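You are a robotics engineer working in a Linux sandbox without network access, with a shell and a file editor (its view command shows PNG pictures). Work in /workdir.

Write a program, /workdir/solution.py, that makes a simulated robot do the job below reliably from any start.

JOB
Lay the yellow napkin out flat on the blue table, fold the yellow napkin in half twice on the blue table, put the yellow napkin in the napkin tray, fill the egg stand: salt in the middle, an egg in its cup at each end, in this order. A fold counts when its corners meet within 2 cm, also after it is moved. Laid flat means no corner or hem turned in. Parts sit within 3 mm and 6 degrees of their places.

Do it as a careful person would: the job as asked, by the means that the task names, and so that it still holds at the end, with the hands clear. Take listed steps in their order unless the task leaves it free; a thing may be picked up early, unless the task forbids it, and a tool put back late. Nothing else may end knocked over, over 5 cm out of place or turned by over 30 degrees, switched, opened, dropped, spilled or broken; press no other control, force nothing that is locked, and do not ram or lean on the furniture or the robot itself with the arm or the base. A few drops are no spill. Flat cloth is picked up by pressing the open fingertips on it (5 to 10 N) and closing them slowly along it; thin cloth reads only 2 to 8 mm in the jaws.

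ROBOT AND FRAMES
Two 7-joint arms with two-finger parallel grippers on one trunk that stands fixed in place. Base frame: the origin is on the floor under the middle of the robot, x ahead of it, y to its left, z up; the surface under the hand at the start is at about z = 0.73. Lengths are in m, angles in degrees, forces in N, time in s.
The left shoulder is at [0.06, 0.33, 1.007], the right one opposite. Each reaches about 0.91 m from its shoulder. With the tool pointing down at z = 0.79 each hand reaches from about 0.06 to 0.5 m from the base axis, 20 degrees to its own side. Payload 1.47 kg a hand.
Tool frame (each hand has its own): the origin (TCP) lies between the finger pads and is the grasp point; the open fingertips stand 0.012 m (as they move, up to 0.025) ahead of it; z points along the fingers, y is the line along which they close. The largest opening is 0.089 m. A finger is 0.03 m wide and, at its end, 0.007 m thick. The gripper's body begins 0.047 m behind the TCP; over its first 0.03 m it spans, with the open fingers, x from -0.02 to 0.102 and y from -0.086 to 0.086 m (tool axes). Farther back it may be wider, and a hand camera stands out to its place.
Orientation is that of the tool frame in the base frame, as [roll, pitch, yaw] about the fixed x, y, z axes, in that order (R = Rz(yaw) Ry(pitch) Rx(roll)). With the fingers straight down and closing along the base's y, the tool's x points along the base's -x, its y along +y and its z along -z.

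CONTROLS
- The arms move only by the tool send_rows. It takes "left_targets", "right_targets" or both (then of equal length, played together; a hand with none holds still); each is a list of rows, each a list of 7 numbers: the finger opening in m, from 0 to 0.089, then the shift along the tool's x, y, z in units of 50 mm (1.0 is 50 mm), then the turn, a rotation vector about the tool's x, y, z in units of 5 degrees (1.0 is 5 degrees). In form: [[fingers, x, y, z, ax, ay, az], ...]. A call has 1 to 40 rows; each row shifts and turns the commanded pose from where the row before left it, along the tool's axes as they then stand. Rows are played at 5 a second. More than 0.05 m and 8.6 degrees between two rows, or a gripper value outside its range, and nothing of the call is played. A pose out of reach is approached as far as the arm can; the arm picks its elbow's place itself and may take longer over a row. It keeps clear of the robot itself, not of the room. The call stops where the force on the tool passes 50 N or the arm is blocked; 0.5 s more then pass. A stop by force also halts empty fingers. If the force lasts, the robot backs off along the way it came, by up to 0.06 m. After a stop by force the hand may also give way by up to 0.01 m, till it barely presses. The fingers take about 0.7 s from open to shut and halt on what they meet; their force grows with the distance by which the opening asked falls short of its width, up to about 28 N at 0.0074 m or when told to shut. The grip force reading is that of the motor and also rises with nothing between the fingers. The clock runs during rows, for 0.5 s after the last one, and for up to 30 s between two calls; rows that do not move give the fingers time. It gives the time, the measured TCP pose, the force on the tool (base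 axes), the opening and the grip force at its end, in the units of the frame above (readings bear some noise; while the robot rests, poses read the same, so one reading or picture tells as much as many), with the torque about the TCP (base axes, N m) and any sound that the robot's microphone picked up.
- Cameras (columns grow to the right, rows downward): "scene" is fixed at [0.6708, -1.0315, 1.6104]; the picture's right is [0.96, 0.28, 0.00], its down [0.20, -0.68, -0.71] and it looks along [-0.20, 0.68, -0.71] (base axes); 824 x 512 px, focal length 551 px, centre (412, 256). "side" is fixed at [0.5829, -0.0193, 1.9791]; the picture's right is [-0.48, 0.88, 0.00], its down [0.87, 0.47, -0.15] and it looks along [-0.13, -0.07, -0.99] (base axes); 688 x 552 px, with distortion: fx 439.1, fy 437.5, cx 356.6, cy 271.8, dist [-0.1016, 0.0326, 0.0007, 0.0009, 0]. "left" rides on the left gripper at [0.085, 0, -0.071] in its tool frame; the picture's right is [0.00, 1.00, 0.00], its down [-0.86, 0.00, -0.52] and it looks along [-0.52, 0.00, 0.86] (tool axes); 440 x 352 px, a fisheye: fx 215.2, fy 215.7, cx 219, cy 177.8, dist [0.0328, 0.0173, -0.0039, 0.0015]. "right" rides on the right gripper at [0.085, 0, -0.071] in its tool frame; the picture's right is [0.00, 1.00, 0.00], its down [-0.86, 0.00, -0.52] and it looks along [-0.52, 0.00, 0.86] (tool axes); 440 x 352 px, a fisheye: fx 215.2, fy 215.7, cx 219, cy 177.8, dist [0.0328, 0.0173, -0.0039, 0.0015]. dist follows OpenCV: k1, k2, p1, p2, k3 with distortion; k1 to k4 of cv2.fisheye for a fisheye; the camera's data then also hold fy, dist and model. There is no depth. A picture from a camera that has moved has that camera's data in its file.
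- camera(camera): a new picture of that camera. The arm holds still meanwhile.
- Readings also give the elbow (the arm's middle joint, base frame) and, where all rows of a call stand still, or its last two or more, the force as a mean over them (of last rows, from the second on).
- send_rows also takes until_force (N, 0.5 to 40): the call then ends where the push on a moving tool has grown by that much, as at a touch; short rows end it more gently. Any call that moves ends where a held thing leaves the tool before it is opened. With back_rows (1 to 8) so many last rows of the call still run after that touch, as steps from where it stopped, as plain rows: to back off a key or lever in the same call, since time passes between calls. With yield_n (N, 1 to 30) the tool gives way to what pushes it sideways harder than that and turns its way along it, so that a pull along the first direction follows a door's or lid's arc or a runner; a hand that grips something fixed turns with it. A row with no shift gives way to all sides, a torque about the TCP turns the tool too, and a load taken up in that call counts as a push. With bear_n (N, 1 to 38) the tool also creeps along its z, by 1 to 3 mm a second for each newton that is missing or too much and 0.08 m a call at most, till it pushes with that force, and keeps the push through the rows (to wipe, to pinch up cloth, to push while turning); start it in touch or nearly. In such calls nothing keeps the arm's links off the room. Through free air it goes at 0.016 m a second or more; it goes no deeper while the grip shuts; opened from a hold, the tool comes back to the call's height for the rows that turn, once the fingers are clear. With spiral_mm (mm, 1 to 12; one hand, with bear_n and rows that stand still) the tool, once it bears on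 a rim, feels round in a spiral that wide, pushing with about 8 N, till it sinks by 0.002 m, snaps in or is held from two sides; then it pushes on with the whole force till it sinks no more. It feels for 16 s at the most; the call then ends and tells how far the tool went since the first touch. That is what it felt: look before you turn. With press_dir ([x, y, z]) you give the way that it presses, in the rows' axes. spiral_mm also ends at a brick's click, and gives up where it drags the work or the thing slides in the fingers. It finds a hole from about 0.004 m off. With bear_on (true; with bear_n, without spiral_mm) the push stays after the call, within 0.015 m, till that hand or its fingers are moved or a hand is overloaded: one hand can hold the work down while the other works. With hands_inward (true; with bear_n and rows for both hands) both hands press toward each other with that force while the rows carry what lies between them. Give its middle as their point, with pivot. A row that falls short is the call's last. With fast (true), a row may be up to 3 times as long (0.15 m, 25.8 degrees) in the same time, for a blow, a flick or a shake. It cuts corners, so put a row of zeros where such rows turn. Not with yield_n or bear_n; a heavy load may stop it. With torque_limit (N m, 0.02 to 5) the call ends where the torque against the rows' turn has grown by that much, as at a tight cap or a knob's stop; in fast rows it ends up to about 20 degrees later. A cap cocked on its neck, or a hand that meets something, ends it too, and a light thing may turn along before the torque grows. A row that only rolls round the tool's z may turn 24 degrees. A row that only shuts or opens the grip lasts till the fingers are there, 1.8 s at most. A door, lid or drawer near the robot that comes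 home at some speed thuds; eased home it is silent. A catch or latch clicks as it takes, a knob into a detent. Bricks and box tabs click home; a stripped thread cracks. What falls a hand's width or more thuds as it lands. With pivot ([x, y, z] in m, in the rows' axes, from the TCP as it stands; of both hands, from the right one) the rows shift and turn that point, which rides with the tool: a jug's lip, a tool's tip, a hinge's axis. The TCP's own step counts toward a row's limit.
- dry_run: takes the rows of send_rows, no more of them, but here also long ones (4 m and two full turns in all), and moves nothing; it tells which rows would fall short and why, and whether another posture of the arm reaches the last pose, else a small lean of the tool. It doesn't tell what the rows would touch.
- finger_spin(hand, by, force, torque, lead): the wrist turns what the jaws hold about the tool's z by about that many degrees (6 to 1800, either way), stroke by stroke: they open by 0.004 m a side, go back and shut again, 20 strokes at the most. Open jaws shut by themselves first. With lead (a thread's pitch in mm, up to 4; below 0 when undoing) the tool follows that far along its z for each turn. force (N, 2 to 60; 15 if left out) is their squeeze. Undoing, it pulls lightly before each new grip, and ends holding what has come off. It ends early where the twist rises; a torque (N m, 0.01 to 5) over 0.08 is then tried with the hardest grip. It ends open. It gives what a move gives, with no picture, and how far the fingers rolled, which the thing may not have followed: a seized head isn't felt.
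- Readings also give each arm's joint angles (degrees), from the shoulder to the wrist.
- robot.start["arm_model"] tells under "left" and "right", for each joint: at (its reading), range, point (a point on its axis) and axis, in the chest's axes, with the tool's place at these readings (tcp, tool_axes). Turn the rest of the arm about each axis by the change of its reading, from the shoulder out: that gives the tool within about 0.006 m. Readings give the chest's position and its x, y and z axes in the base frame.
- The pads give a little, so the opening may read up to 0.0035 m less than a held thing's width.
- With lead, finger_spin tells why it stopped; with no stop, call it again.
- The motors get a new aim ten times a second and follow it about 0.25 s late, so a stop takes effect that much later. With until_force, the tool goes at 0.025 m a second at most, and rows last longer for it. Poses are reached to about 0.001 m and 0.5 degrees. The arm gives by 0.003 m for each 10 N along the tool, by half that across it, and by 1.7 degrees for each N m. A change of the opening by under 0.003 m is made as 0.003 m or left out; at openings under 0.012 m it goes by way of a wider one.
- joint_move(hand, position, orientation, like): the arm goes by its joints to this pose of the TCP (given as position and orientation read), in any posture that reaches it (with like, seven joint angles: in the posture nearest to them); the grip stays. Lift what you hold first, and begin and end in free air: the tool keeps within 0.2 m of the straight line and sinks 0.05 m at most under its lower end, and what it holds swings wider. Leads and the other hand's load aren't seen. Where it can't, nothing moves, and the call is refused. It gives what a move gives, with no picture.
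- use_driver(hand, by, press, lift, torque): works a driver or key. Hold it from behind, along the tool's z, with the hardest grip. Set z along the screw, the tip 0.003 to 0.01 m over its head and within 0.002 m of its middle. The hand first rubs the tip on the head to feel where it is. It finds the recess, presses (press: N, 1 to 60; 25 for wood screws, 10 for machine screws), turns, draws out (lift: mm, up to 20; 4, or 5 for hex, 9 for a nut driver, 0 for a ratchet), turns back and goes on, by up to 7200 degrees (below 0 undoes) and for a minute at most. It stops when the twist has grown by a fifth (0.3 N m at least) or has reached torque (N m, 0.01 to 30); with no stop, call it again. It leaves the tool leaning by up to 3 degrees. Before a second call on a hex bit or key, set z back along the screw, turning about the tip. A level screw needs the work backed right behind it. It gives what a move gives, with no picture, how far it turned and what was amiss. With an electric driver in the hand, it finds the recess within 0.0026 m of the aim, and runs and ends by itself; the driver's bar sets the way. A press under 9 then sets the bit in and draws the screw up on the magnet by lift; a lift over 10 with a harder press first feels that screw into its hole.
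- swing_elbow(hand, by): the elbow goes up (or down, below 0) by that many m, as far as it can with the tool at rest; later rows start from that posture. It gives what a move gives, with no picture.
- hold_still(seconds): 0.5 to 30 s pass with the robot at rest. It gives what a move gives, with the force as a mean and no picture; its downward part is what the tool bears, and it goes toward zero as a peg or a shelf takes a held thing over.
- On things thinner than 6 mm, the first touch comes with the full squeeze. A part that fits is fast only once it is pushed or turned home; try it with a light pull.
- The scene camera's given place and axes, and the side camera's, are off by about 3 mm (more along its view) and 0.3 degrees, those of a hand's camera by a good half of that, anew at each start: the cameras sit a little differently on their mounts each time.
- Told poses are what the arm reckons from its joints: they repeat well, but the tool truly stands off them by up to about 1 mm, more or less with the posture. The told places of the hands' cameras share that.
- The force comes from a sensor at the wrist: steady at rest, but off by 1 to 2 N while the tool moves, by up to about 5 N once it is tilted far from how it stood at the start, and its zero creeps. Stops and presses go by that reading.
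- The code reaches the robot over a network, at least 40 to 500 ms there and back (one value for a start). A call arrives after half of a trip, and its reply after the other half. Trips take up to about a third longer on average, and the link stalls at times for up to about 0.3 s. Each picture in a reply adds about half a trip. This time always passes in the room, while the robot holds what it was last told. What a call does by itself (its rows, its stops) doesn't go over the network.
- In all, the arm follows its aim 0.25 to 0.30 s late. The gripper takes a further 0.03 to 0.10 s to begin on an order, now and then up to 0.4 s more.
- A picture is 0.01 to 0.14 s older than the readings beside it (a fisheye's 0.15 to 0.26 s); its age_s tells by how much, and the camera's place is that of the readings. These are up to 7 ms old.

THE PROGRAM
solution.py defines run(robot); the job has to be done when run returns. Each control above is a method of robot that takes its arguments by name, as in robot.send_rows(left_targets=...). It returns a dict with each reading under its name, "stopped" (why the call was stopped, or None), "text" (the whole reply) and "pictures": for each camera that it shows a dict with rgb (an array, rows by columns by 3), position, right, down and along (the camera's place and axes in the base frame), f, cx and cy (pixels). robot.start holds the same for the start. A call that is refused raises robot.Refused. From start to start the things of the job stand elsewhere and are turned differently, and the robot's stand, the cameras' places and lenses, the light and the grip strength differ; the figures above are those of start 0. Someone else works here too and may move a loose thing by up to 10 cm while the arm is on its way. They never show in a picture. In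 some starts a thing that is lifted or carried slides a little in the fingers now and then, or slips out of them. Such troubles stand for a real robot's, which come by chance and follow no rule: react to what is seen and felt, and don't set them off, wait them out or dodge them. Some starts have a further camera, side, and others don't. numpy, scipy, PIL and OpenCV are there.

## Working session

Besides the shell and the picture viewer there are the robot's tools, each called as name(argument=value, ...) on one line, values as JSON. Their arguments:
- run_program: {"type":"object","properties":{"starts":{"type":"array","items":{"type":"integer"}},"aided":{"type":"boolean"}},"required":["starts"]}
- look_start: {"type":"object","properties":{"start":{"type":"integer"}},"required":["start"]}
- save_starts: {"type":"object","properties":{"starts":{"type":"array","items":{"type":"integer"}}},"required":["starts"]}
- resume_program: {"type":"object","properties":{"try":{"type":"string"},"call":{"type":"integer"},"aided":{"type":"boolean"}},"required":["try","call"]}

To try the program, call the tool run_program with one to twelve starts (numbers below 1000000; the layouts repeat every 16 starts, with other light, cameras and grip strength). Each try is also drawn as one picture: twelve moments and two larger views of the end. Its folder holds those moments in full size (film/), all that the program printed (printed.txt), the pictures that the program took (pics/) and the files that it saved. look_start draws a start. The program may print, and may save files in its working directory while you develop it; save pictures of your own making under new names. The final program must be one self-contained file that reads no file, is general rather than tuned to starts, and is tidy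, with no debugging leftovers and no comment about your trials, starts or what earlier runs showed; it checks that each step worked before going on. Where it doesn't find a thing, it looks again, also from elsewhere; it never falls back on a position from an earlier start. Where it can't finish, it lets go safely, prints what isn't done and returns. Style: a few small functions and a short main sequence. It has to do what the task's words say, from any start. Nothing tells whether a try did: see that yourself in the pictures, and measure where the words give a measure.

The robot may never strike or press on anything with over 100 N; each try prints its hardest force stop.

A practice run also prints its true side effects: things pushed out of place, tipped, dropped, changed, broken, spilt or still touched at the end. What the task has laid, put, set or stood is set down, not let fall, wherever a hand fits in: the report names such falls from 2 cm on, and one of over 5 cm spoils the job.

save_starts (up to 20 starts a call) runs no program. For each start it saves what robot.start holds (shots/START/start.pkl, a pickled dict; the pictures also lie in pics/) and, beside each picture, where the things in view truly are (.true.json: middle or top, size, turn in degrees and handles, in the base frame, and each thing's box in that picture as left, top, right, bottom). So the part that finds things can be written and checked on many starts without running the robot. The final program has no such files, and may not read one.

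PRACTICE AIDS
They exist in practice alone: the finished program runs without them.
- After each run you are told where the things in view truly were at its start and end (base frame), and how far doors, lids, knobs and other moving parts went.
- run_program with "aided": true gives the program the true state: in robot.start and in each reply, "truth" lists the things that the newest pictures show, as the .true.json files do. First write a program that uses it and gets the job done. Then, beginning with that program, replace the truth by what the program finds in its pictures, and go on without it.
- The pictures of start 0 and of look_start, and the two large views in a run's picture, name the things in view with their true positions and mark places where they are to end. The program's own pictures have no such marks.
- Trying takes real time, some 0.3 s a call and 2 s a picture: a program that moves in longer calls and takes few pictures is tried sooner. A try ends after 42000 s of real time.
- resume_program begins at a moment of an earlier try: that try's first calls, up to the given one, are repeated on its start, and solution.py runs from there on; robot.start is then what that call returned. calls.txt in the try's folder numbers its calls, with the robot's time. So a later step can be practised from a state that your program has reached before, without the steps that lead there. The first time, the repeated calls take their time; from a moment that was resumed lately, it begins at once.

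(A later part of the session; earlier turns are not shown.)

```bash
cd /workdir && cat src/d_things.py src/e_place.py
```

```text
# ---------------------------------------------------------------- finding the rigid things

BLOCKS = {'tray': (0.245, 0.245, 0.028), 'stand': (0.192, 0.068, 0.02), 'holder': (0.128, 0.056, 0.02)}
PROFILES = {                                              # (radius, height) from the foot up
    'cup': [(0.018, 0), (0.018, 0.008), (0.009, 0.014), (0.009, 0.019), (0.019, 0.026), (0.0235, 0.035), (0.025, 0.047)],
    'salt': [(0.014, 0), (0.0155, 0.002), (0.0155, 0.048), (0.011, 0.052), (0.011, 0.061)],
    'egg': [(0.021 * np.sin(t) * (1 + 0.1 * np.cos(t)), 0.028 * (1 - np.cos(t))) for t in np.linspace(0, np.pi, 21)]}
RADIUS = {'cup': 0.025, 'egg': 0.021, 'salt': 0.0155}
WIDEST = {'cup': 0.047, 'egg': 0.028, 'salt': 0.049}      # height of the outline that is seen from above
WAIST = {'cup': 0.045, 'egg': 0.025, 'salt': 0.038}       # where the pads take a thing
LYING_TILT = {'cup': 80, 'egg': 92, 'salt': 90}
SEATS = {('holder', 'egg'): TABLE + 0.004, ('stand', 'salt'): TABLE + 0.0105,
         ('stand', 'cup'): TABLE + 0.0105, ('stand', 'egg'): TABLE + 0.035}
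CIRCLE = np.array([heading(a) for a in range(0, 360, 4)])


def box(centre, size, yaw):
    a, b = heading(yaw) * size[0] / 2, heading(yaw + 90) * size[1] / 2
    return np.asarray(centre[:2]) + np.array([a + b, b - a, -a - b, a - b])


BODIES = {**{kind: np.array([at(r * way, z) for r, z in rings for way in CIRCLE[::3]]) for kind, rings in PROFILES.items()},
          **{kind: np.array([at(p, z) for p in box((0, 0), size, 0) for z in (0, size[2])]) for kind, size in BLOCKS.items()}}


def height(kind):
    return BODIES[kind][:, 2].max()


class Thing:
    """A thing's kind and the place of its waist. A lying thing's yaw is the way in which its top lies."""

    def __init__(self, kind, xy, yaw=0.0, foot=TABLE, lying=False):
        self.kind, self.xy, self.yaw, self.foot, self.lying = kind, np.array(xy, float), yaw, foot, lying

    def axes(self):
        return turn(UP, self.yaw) @ turn((0, 1, 0), LYING_TILT[self.kind] if self.lying else 0)

    def waist(self):
        return at(self.xy, self.foot + (RADIUS[self.kind] if self.lying else WAIST.get(self.kind, 0)))

    def body(self):
        return (BODIES[self.kind] - UP * WAIST.get(self.kind, 0)) @ self.axes().T + self.waist()

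    def top(self):
        return self.foot + (2 * RADIUS[self.kind] if self.lying else height(self.kind))

    def gap(self, points):
        """Distance of points on the table from this thing."""
        if self.kind in BLOCKS:
            return gap(box(self.xy, BLOCKS[self.kind], self.yaw), points)
        if self.lying:
            middle = self.xy + heading(self.yaw) * (height(self.kind) / 2 - WAIST[self.kind])
            return gap(box(middle, (height(self.kind), 2 * RADIUS[self.kind]), self.yaw), points)
        return np.linalg.norm(points - self.xy, axis=-1) - RADIUS[self.kind]


def gap(polygon, points):
    """Distance of points from a convex counterclockwise polygon; below 0 inside it."""
    edges = np.roll(polygon, -1, 0) - polygon
    offsets = np.asarray(points)[..., None, :] - polygon
    share = np.clip((offsets * edges).sum(-1) / (edges ** 2).sum(-1), 0, 1)
    distance = np.linalg.norm(offsets - share[..., None] * edges, axis=-1).min(-1)
    return np.where((cross(edges, offsets) > 0).all(-1), -distance, distance)


def ramp(value, low, high):
    return np.clip((value - low) / (high - low), 0, 1)


def likeness(view, kind):
    """How much each place in the view has this kind's colour, from 0 to 1."""
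    red, yellow, light = view.red, view.yellow, view.light
    brown = ramp(red, 0.1, 0.35) * ramp(yellow - 1.35 * red, 0.25, 0.05)
    pale = ramp(light, -0.55, -0.25) * ramp(red, 0.38, 0.28) * ramp(yellow, 0.45, 0.33)

    def with_gloss(blue):
        shine = cv2.morphologyEx(light, cv2.MORPH_TOPHAT, disc(5))
        return np.maximum(blue, ramp(shine, 0.15, 0.35) * ramp(red, 0.3, 0.2) * cv2.dilate(blue, disc(7)))
    return {'tray': lambda: brown * ramp(light, -1.6, -1.1) * ramp(yellow - red, -0.15, 0),
            'stand': lambda: brown * ramp(light, -0.1, -0.45),
            'egg': lambda: ramp(red, 0.2, 0.36) * ramp(yellow - red, 0.22, 0.1) * ramp(light, -0.65, -0.35),
            'holder': lambda: ramp(yellow, 0.04, 0.17) * ramp(light, -1.1, -0.8) * ramp(yellow - red, 0.25, 0.15),
            'salt': lambda: pale * ramp(red + yellow, 0.05, 0.2),
            'cup': lambda: with_gloss(ramp(-yellow, 0.03, 0.2) * ramp(light, -2.2, -1.7) * ramp(light, 0.1, -0.2))}[kind]()


def spot(view, colour, kind, allowed):
    """How well a patch of this colour has the kind's size and shape at best, and the thing at that place in the view."""
    shrink = lambda image: cv2.resize(image.astype(np.float32), None, fx=0.25, fy=0.25, interpolation=cv2.INTER_AREA)
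    xy, colour, allowed = shrink(view.xy), shrink(colour), shrink(allowed) > 0.5
    half = int(max(BLOCKS.get(kind, [0.05])) * 0.71 / (4 * view.cell)) + 4
    offsets = 4 * view.cell * (np.moveaxis(np.indices((2 * half + 1,) * 2), 0, -1) - half)
    choices = []
    for yaw in range(0, {'tray': 90, 'stand': 180, 'holder': 180}.get(kind, 1), 5):
        distance = Thing(kind, (0, 0), yaw).gap(offsets)
        inside, around = distance < 0, (distance > 0.006) & (distance < 0.016)
        score = allowed * cv2.filter2D(colour, -1, inside / inside.sum() - 0.6 * around / around.sum(), borderType=cv2.BORDER_CONSTANT)
        choices.append((score.max(), Thing(kind, xy.reshape(-1, 2)[score.argmax()], yaw)))
    return best(choices)


def climb(merit, start, steps):
    """The highest merit near these values, and the values that give it."""
    count = len(start)
    result = optimize.minimize(lambda v: -merit(start + v * steps), np.zeros(count), method='Nelder-Mead', options=dict(
        initial_simplex=np.r_[np.zeros((1, count)), np.eye(count)] - 0.25, xatol=0.03, fatol=1e-3))
    return -result.fun, start + result.x * steps


def normals(ring):
    along = np.roll(ring, -1, 0) - np.roll(ring, 1, 0)
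    return along[:, ::-1] * [1, -1] / np.linalg.norm(along, axis=1, keepdims=True)


def refine(view, colour, thing):
    """The thing shifted and turned till its silhouette lies on the colour's border, with the contrast there."""
    def placed(pose):
        return Thing(thing.kind, pose[:2], pose[2], thing.foot, thing.lying)

    def contrast(pose):
        ring = resample(view.silhouette(placed(pose).body()), 120)
        steps = normals(ring) * depth * np.array([0.3, 0.65, 1])[:, None, None]
        return np.mean(view.sample(colour, ring - steps) - view.sample(colour, ring + steps))
    pose = np.r_[thing.xy, thing.yaw]
    for depth in (0.009, 0.003):
        merit, pose = climb(contrast, pose, depth * np.array([0.5, 0.5, 400]))
    return merit, placed(pose)


def settle(view, colour, rough, others):
    """Turns a place in the view into one on the table, or in a hole of the holder or the stand."""
    def standing_on(foot):
        shift = (view.lens[:2] - rough.xy) * (foot + 0.6 * height(rough.kind) - view.z) / (view.lens[2] - view.z)
        return Thing(rough.kind, rough.xy + shift, rough.yaw, foot)
    seats = [(hole, SEATS[block.kind, rough.kind]) for block in others if (block.kind, rough.kind) in SEATS for hole in holes(block)]
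    foot = next((foot for hole, foot in seats if np.linalg.norm(standing_on(foot).xy - hole) < 0.018), TABLE)
    return refine(view, colour, standing_on(foot))[1]


def holes(block):
    return [block.xy + offset * heading(block.yaw % 180) for offset in {'holder': (-0.037, 0.037), 'stand': (0, -0.064, 0.064)}[block.kind]]


def find(view, kinds, allowed, known=()):
    """Finds these kinds one after the other, each in what the earlier ones leave unexplained."""
    found = list(known)
    napkin = morph(napkin_mask(view), cv2.MORPH_DILATE, 3)
    for kind in kinds:
        colour = likeness(view, kind) * ~napkin
        rest = colour.copy()
        for other in found:
            if (other.kind, kind) not in SEATS and not ({kind, other.kind} == {'egg', 'cup'} and other.foot > TABLE):
                rest[view.covered(view.silhouette(other.body()), 0.003)] = 0
        match, thing = spot(view, rest, kind, allowed)
        if match > (0.2 if kind == 'stand' else 0.3):
            found.append(settle(view, rest if kind == 'salt' else colour, thing, found))
    return found[len(known):]


def colour_planes(view):
    return np.stack([2 * view.red, 2 * view.yellow, view.light])


def fit_outline(view, ring, pose):
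    """Lays a closed outline onto the view's edges; gives how much of it lies on them, and its x, y and yaw."""
    ring, outward = ring @ [1, 1j], normals(ring) @ [1, 1j]
    grid = np.mgrid[-1:1:13j, -1:1:13j, -1:1:7j].reshape(3, -1).T
    for blur, reach, swing in ((0.002, 0.014, 45), (0.001, 0.004, 12), (0.0007, 0.0015, 4)):
        size = blur / view.cell
        slopes = sum(way * size * ndimage.gaussian_filter(colour_planes(view), (0, size, size), order) for way, order in ((1, (0, 1, 0)), (1j, (0, 0, 1))))
        slopes *= ~morph(view.light < -3.5, cv2.MORPH_DILATE, round(3 * size) + 3)
        poses = pose + grid * (reach, reach, swing)
        spin = np.exp(1j * np.radians(poses[:, 2:]))
        cells = np.round(((poses[:, :2] - view.origin) @ [[1], [1j]] + spin * ring) / view.cell)
        across = (slopes[:, cells.real.astype(int), cells.imag.astype(int)] / (spin * outward)).real
        merit = np.tanh(np.linalg.norm(across, axis=0) / 0.14).mean(1)
        pose = poses[merit.argmax()]
    return merit.max(), pose


def fit_circle(pic, xy, z, radius):
    """How clearly a level circle shows near this place, and its centre."""
    view = Overhead(pic, xy, 0.06, z, 0.0005)
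    merit, pose = fit_outline(view, radius * CIRCLE, np.r_[xy, 0])
    rings = (radius + np.arange(-0.004, 0.003, 0.0005))[:, None, None] * CIRCLE
    sharpness = lambda centre: sum((np.diff(view.sample(plane, centre + rings).mean(1)) ** 2).sum() for plane in colour_planes(view))
    return merit, climb(sharpness, pose[:2], 0.0015)[1]


def fit_from_above(pic, rough, floor):
    """The thing fitted closely, standing where it was seen or lying on this floor, with the merit of the fit."""
    kind, lowered = rough.kind, height(rough.kind) / 2 - WAIST[rough.kind]
    merit, centre = fit_circle(pic, rough.xy, rough.foot + WIDEST[kind], RADIUS[kind])
    choices = [(merit + 0.06, Thing(kind, centre, foot=rough.foot))]
    view = Overhead(pic, rough.xy, 0.06, floor + RADIUS[kind] + 0.002, 0.0005)
    side = np.array(PROFILES[kind])[:, ::-1] - (height(kind) / 2, 0)
    for yaw in range(0, 360, 90):
        merit, pose = fit_outline(view, resample(np.r_[side * (1, -1), side[::-1]], 90), np.r_[rough.xy, yaw])
        choices.append((merit, Thing(kind, pose[:2] - lowered * heading(pose[2]), pose[2], floor, lying=True)))
    return best(choices)


def table_edges(pic):
    """The x of the table's front edge and the y of its left edge."""
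    view = Overhead(pic, (0.5, 0.1), np.array([0.35, 0.5]), cell=0.002)
    blue = morph((np.abs(view.red + view.yellow) < 0.16) & (view.light > -0.8), cv2.MORPH_OPEN, 7)
    blue |= morph(napkin_mask(view), cv2.MORPH_DILATE, 1)
    labels, count = ndimage.label(blue)
    if count == 0:
        raise Failed('the blue table is not in view')
    table = labels == np.bincount(labels[blue]).argmax()
    front = np.percentile(table.argmax(0)[table.any(0)], 40)
    left = np.percentile((table.shape[1] - 1 - table[:, ::-1].argmax(1))[table.any(1)], 80)
    return view.origin + view.cell * np.array([front + 3, left])


# ---------------------------------------------------------------- the table and what stands on it

SMALL = ['stand', 'holder', 'egg', 'egg', 'cup', 'cup', 'salt']
CLEAR = 0.865                                             # TCP height that passes over everything


def eye(xy, height, yaw):
    """The pose from which a hand's camera sees a place clear of its own fingers."""
    return at(xy + heading(yaw) * (0.085 - 0.27 * height), TABLE + height - 0.071), down(yaw), OPEN


class Table:
    """The table's front and left edges, and the rigid things on it."""

    def __init__(self, arms):
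        arms.travel({h: ((0.33, 0.27 * SIDE[h], 1.08), down(0), OPEN) for h in HANDS})
        self.front, self.left = table_edges(arms.picture('left'))
        self.things = []
        self.survey(arms, {'left': SMALL, 'right': ['tray']})

    def spot(self, from_front, from_left):
        return np.array([self.front + from_front, self.left - from_left])

    def all(self, kind):
        return [t for t in self.things if t.kind == kind]

    def one(self, kind):
        return self.all(kind)[0]

    def on_top(self, xy):
        return (xy[..., 0] > self.front - 0.005) & (xy[..., 0] < self.front + 0.55) & (np.abs(self.left - 0.51 - xy[..., 1]) < 0.5)

    def survey(self, arms, wanted):
        """Finds the kinds wanted of each hand's camera, from further places if need be."""
        middles = {'left': self.spot(0.18, 0.23), 'right': self.spot(0.23, 0.76)}
        for shift, yaw in (((0, 0), 0), ((0.02, 0), 90), ((-0.04, 0.08), 45), ((0.04, 0.14), 135)):
            arms.travel({h: eye(middles[h] + np.multiply(shift, (1, -SIDE[h])), 0.4, yaw * SIDE[h]) for h in wanted})
            for hand, kinds in wanted.items():
                view = Overhead(arms.picture(hand), middles[hand], 0.34)
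                self.things = [t for t in self.things if t.kind not in kinds]
                self.things += find(view, kinds, self.on_top(view.xy), self.things)
            wanted = {h: kinds for h, kinds in wanted.items() if any(len(self.all(k)) < kinds.count(k) for k in kinds)}
            if not wanted:
                return
        raise Failed('not everything was found on the table')

    def room(self, xy, skip=None):
        """Free table around these places."""
        return np.min([t.gap(xy) for t in self.things if t is not skip], 0)

    def leeway(self, points, skip=()):
        """How near these points in space come to the things, or to the cabinet at the table's left end."""
        beside = lambda t: np.abs(t.gap(points[:, :2]) + 0.003) - 0.003 if t.kind == 'tray' else t.gap(points[:, :2])
        gaps = [np.maximum(beside(t), points[:, 2] - t.top()) for t in self.things if t not in skip]
        return np.min([*gaps, np.maximum(self.left - points[:, 1], points[:, 2] - 0.9)])

    def floor(self, xy, margin, skip=()):
        """The height of what lies under these places, or within the margin of them."""
        return np.max([np.where(t.gap(xy) < margin, t.top(), TABLE) for t in self.things if t not in skip], 0)


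class Patch:
    """A square of table for the napkin, with its own axes: away from the robot, and to the left."""

    def __init__(self, centre, yaw):
        self.centre, self.yaw = np.asarray(centre), yaw
        self.away, self.left = heading(yaw), heading(yaw + 90)
        self.corners = box(centre, (CLOTH, CLOTH), yaw)

    def point(self, away, left):
        return self.centre + away * self.away + left * self.left


def choose_patch(table):
    """The best place for the open napkin between the things that have to stay."""
    centres = table.spot(0, 0) + np.mgrid[0.175:0.28:0.01, -0.58:-0.36:0.005].reshape(2, -1).T
    fixed = np.concatenate([resample(box(t.xy, BLOCKS[t.kind], t.yaw), 40) for t in table.things if t.kind in BLOCKS])
    loose = np.array([t.xy for t in table.things if t.kind not in BLOCKS])
    choices = []
    for yaw in range(-16, 17, 4):
        outside = lambda points: np.abs((points - centres[:, None]) @ np.c_[heading(yaw), heading(yaw + 90)]).max(-1) - CLOTH / 2
        depth = box((0, 0), (CLOTH, CLOTH), yaw)[:, 0].max()
        room, edge = outside(fixed).min(1), centres[:, 0] - depth - table.front
        merit = (np.minimum(room, 0.02) + 0.2 * np.minimum(room, 0.05) + np.minimum(edge, 0.02) - 0.0002 * abs(yaw)
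                 - 0.002 * (outside(loose) < 0.06).sum(1) - 0.15 * np.maximum(0, centres[:, 0] + depth - 0.68))
        choices.append((merit.max(), Patch(centres[merit.argmax()], yaw)))
    return best(choices)[1]


# ---------------------------------------------------------------- moving cups, eggs and salt

DEPTH = {'cup': 0.009, 'egg': 0.018, 'salt': 0.017}       # of a thing's waist ahead of the TCP
SQUEEZE = 0.006
RIMS = {'salt': (TABLE + 0.02, 0.0165), 'cup': (TABLE + 0.02, 0.019), 'egg': (TABLE + 0.0575, 0.025)}     # of what takes each
PROBES = np.array([(0, 0, 0), (1.6, 0, 0), (-1.6, 0, 0), (0, 1.4, 0), (0, -1.4, 0), (3.2, 0, 0), (-3.2, 0, 0)]) / 1000


def rise(arms):
    return {'left': (at(arms.position('left'), max(CLEAR, arms.position('left')[2])),)}


def look_down(arms, xy, yaw=180):
    """A picture from the left camera, right above this place."""
    p = at(xy + 0.085 * heading(yaw), CLEAR)
    arms.travel(rise(arms), {'left': (p, reaching('left', p, yaw), 0.02)}, {})
    return arms.picture('left')


def find_rim(arms, table, kind, index, yaw=180):
    """The middle of the hole or cup in the stand that is to take this kind; looks for the stand anew if it is not there."""
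    for attempt in range(3):
        stand = table.one('stand')
        hole = holes(stand)[index]
        merit, centre = fit_circle(look_down(arms, hole, yaw), hole, *RIMS[kind])
        log('rim', kind, index, merit, (centre - hole) * 1000)
        if merit > 0.68:
            stand.xy += centre - hole
            return centre
        table.survey(arms, {'left': SMALL})
    raise Failed(f'the place for the {kind} in the egg stand is not to be seen')


def calibrate(arms, table):
    """Finds how the left camera sits on its mount: its error turns with the hand, the stand does not."""
    first, second = (find_rim(arms, table, 'salt', 0, yaw) for yaw in (90, 270))
    if np.linalg.norm(second - first) < 0.014:
        arms.lens_offset['left'] += down(90).T @ at(second - first, 0) / 2
    log('lens', arms.lens_offset['left'] * 1000)


def locate(arms, table, thing):
    """Fits a thing closely from right above it, following it if it has moved; False if it is not seen."""
    others, loose = [t for t in table.things if t is not thing], [t for t in table.things if t.kind in RADIUS]
    for attempt in range(4):
        aim, pic = thing.xy, look_down(arms, thing.xy)
        view = Overhead(pic, aim, 0.2, thing.waist()[2])
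        guesses = [thing] + find(view, [thing.kind], table.on_top(view.xy) & (np.linalg.norm(view.xy - aim, axis=-1) < 0.15), others)
        merit, found = best(fit_from_above(pic, guess, table.floor(guess.xy, 0, loose)) for guess in guesses)
        note_things(arms, view, [found], merit)
        vars(thing).update(vars(found))
        if np.linalg.norm(thing.xy - aim) < 0.009:
            return merit > 0.5
    return False


def still_there(arms, thing):
    view = Overhead(arms.picture('left'), thing.xy, 0.09, thing.waist()[2])
    contrast, seen = refine(view, likeness(view, thing.kind), thing)
    log('still', contrast, (seen.xy - thing.xy) * 1000)
    return contrast > 0.15 and np.linalg.norm(seen.xy - thing.xy) < 0.008


def grasp_pose(thing, yaw, lean=0):
    """The left hand's pose for a thing, leaning over its top by so much if it lies."""
    axes = reaching('left', thing.waist() + UP * 0.02, yaw) @ turn((0, 1, 0), -lean)
    return thing.waist() + axes @ (0.006 * (lean > 0 and thing.kind == 'egg'), 0, -DEPTH[thing.kind]), axes


def grasp_yaw(table, thing, skip=None):
    """The yaw at which the left hand has the most room at a thing."""
    beneath = [t for t in table.things if t is skip or t.gap(thing.xy) < 0]

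    def merit(yaw):
        p, axes = grasp_pose(thing, yaw)
        return min(0.02, table.leeway(hand_points(p, axes, 2 * RADIUS[thing.kind] + 0.022), beneath)) - 0.05 * abs(axes[2, 1]) - 2e-5 * abs(yaw - 135)
    return max([yaw for yaw in thing.yaw % 180 + np.array([0, 180]) if yaw < 325] if thing.lying else range(30, 271, 15), key=merit)


class Hold:
    """A thing in the left hand, and the hand's pose in that thing's own axes."""

    def __init__(self, arms, thing):
        hand = arms.axes('left')
        offset = hand.T @ (arms.position('left') - thing.waist()) * (1, 0, 1)
        self.arms, self.thing, self.axes = arms, thing, thing.axes().T @ hand
        self.offset, self.body = self.axes @ offset, (thing.body() - thing.waist()) @ hand - offset

    def pose(self, goal):
        return goal.waist() + goal.axes() @ self.offset, goal.axes() @ self.axes

    def firm(self):
        return abs(self.arms.width('left') - 2 * RADIUS[self.thing.kind]) < SQUEEZE - 0.0017


def release(arms, thing):
    """Lets a thing slide out of the fingers before they open wide and rise."""
    arms.move({'left': (None, None, arms.width('left') + 0.003), 'rows': 2}, {'rows': 4},
              {'left': (None, None, 2 * RADIUS[thing.kind] + 0.015)}, {'rows': 2},
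              {'left': (arms.position('left') + UP * 0.03,), 'step': 0.015}, rise(arms))


def hover(arms, thing, p, axes):
    arms.move({'left': (at(p, CLEAR), axes)},
              {'left': (at(p, max(0.82, thing.top() + 0.035)), None, 2 * RADIUS[thing.kind] + 0.022)}, {'rows': 2})


def grasp(arms, thing, p, axes):
    """Comes down round a thing and takes it; None if the fingers meet something on the way or do not hold it."""
    arms.move({'left': (p, axes)}, {'rows': 1}, step=0.005, until_force=6)
    if arms.position('left')[2] < p[2] + (0.02 if thing.lying else 0.005):
        arms.move({'left': (None, None, 2 * RADIUS[thing.kind] - SQUEEZE)})
        hold = Hold(arms, thing)
        log('picked', thing.kind, arms.width('left'), arms.state['left_grasp_force'], arms.position('left') - p)
        if hold.firm():
            return hold
    release(arms, thing)


def pick(arms, table, thing, lean=0):
    """Looks closely and takes a thing; None if that fails."""
    for attempt in range(3):
        if not locate(arms, table, thing):
            return None
        yaw = (thing.yaw + 180) % 360 if lean and thing.lying else grasp_yaw(table, thing)
        pose = grasp_pose(thing, yaw, lean * thing.lying)
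        hover(arms, thing, *pose)
        if still_there(arms, thing):
            thing.yaw = thing.yaw if thing.lying else yaw
            return grasp(arms, thing, *pose)


def carry(arms, table, hold, goal):
    """Takes what is held to just above the goal, no higher than the things on the way demand."""
    start, end = (pack('left', *pose, arms.grip['left']) for pose in ((arms.position('left'), arms.axes('left')), hold.pose(goal)))
    poses = [unpack(v) for v in np.linspace(start, end, 6 + int(np.linalg.norm((end - start)[:3]) / 0.02))]
    bodies = [np.r_[p + hold.body @ axes.T, hand_points(p, axes, opening)] for p, axes, opening in poses]
    lifts = [(table.floor(body[:, :2], 0.012, [hold.thing]) + 0.017 - body[:, 2]).max() for body in bodies]
    lifts = ndimage.maximum_filter1d(np.maximum(lifts, 0.008), 3)
    arms.move(*({'left': (p + UP * lift, axes)} for (p, axes, _), lift in zip(poses, lifts)), step=0.025)


def lower(arms, hold, goal, shift):
    """Lowers what is held till it touches; gives how high above the goal that was."""
    p, axes = hold.pose(goal)
    p = p + axes @ shift
    arms.move({'left': (at(p, arms.position('left')[2] + 0.003 * shift.any()), axes)}, {'rows': 1})
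    arms.move({'left': (p - UP * 0.012,)}, step=0.0025, until_force=3)
    log('lower', goal.kind, shift * 1000, (arms.position('left') - p) * 1000, arms.width('left'))
    return arms.position('left')[2] - p[2]


def put(arms, table, hold, goal):
    """Sets down what is held. If it does not go into its hole, after some feeling about, it is set aside instead."""
    snug = goal.foot > TABLE and goal.kind != 'egg'
    slack, high = 0.005 if snug else 0.018, np.inf
    carry(arms, table, hold, goal)
    for shift in PROBES if snug else PROBES[:1]:
        if hold.firm() and high > slack:
            high = lower(arms, hold, goal, shift)
    held = hold.firm()
    if held and goal.foot > TABLE and not -0.006 < high < slack:
        put(arms, table, hold, spare_place(table, hold.thing))
        return False
    if held:
        vars(hold.thing).update(vars(goal))
    release(arms, goal)
    return held


def free_spot(table, merit):
    """The place on the table that the left hand reaches with the most merit."""
    grid = np.mgrid[table.front + 0.04:0.68:0.01, table.left - 0.55:table.left - 0.06:0.01].reshape(2, -1).T
    return grid[np.argmax(merit(grid) + in_reach('left', np.c_[grid, np.full(len(grid), 0.78)], down(0)))]


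def spare_place(table, thing, patch=None):
    """Somewhere to leave a thing as it is: a standing egg in its holder, the rest on free table outside the patch."""
    if thing.kind == 'egg' and not thing.lying:
        hole = max(holes(table.one('holder')), key=lambda xy: min(t.gap(xy) for t in table.all('egg') if t is not thing))
        place = Thing('egg', hole, foot=SEATS['holder', 'egg'])
    else:
        def merit(xy):
            room = np.minimum(table.room(xy, thing), gap(patch.corners, xy) - 0.03 if patch else 1)
            return np.minimum(room, 0.06) - 0.01 * np.linalg.norm(xy - thing.xy, axis=1)
        place = Thing(thing.kind, free_spot(table, merit), thing.yaw, lying=thing.lying)
    if not place.lying:
        place.yaw = grasp_yaw(table, place, thing)
    return place


def clear_patch(arms, table, patch):
    """Sets aside what stands in the napkin's way."""
    for attempt in range(10):
        thing = next((t for t in table.things if t.kind in RADIUS and t.foot == TABLE and gap(patch.corners, t.xy) < 0.06), None)
        if thing is None:
            return
        hold = pick(arms, table, thing)
        if hold:
            put(arms, table, hold, spare_place(table, thing, patch))
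        table.survey(arms, {'left': SMALL})
    raise Failed('the table is not clear for the napkin')


def bench(table, thing):
    """A place with room for the hand to lean both ways over a thing that lies with its top away from the robot."""
    def merit(xy):
        room = np.min([table.room(xy + (x, y), thing) for x in np.linspace(-0.1, 0.1, 5) for y in (-0.04, 0, 0.04)], 0)
        reached = in_reach('left', np.c_[xy + (0.01, 0), np.full(len(xy), 0.77)], down(180) @ turn((0, 1, 0), -30))
        room = np.minimum(room, xy[:, 0] - table.front - 0.04)
        return np.minimum(room, 0.04) - 0.02 * np.linalg.norm(xy - thing.xy, axis=1) + reached * (xy[:, 1] < table.left - 0.11)
    return free_spot(table, merit)


def take_upright(arms, table, thing):
    """Takes a thing so that it can be set upright. One that lies is laid on free table and taken with a leaning hand."""
    hold = pick(arms, table, thing)
    if hold and thing.lying:
        hold = put(arms, table, hold, Thing(thing.kind, bench(table, thing), lying=True)) and pick(arms, table, thing, lean=30)
        if hold and thing.kind != 'egg':
            hold = put(arms, table, hold, Thing(thing.kind, thing.xy)) and pick(arms, table, thing)
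    return hold


def sits(arms, kind, rim):
    """Whether a thing of this kind shows at this place in the stand, and whether it sits squarely there."""
    pic, z = look_down(arms, rim), SEATS['stand', kind] + WIDEST[kind]
    view = Overhead(pic, rim, 0.04, z)
    merit, centre = fit_circle(pic, rim, z, RADIUS[kind])
    there = view.sample(likeness(view, kind), rim + 0.7 * RADIUS[kind] * CIRCLE).mean() > 0.35
    log('sits', kind, there, merit, (centre - rim) * 1000, seated(arms))
    return there, there and merit > 0.8 and np.linalg.norm(centre - rim) < 0.003


def lift_out(arms, table, egg):
    """Takes a leaning egg from its cup, with the fingertips above the rim, and leaves it on free table."""
    p, axes = grasp_pose(egg, egg.yaw)
    hover(arms, egg, p, axes)
    hold = grasp(arms, egg, p + UP * 0.0075, axes)
    if not hold:
        raise Failed('an egg leans in its cup')
    put(arms, table, hold, Thing('egg', bench(table, egg), egg.yaw))


def seat(arms, table, kind, index):
    """Brings a thing of this kind to its place in the stand and looks at whether it sits there."""
    rim, stand = find_rim(arms, table, kind, index), table.one('stand')
    choose = max if index == 2 else min
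    thing = choose(table.all(kind), key=lambda t: np.linalg.norm(t.xy - holes(stand)[1]))
    hold = take_upright(arms, table, thing)
    if not hold:
        return False
    put(arms, table, hold, Thing(kind, rim, stand.yaw % 180 - 90 * thing.lying, SEATS['stand', kind]))
    there, square = sits(arms, kind, rim)
    if there:
        vars(thing).update(vars(Thing(kind, rim, stand.yaw % 180 + 90, SEATS['stand', kind])))
    if there and not square and kind == 'egg':
        lift_out(arms, table, thing)
    return square


def fill_stand(arms, table):
    arms.travel({'right': aside('right', (0, table.left - 0.4))})
    table.survey(arms, {'left': SMALL})
    for kind, index in (('salt', 0), ('cup', 1), ('cup', 2), ('egg', 1), ('egg', 2)):
        for attempt in range(5):
            done = seat(arms, table, kind, index)
            log('SEAT', kind, index, done, seated(arms))
            if done:
                break
            table.survey(arms, {'left': ['stand'] + [kind] * SMALL.count(kind)})
        else:
            raise Failed(f'the {kind} is not in its place in the egg stand')
```

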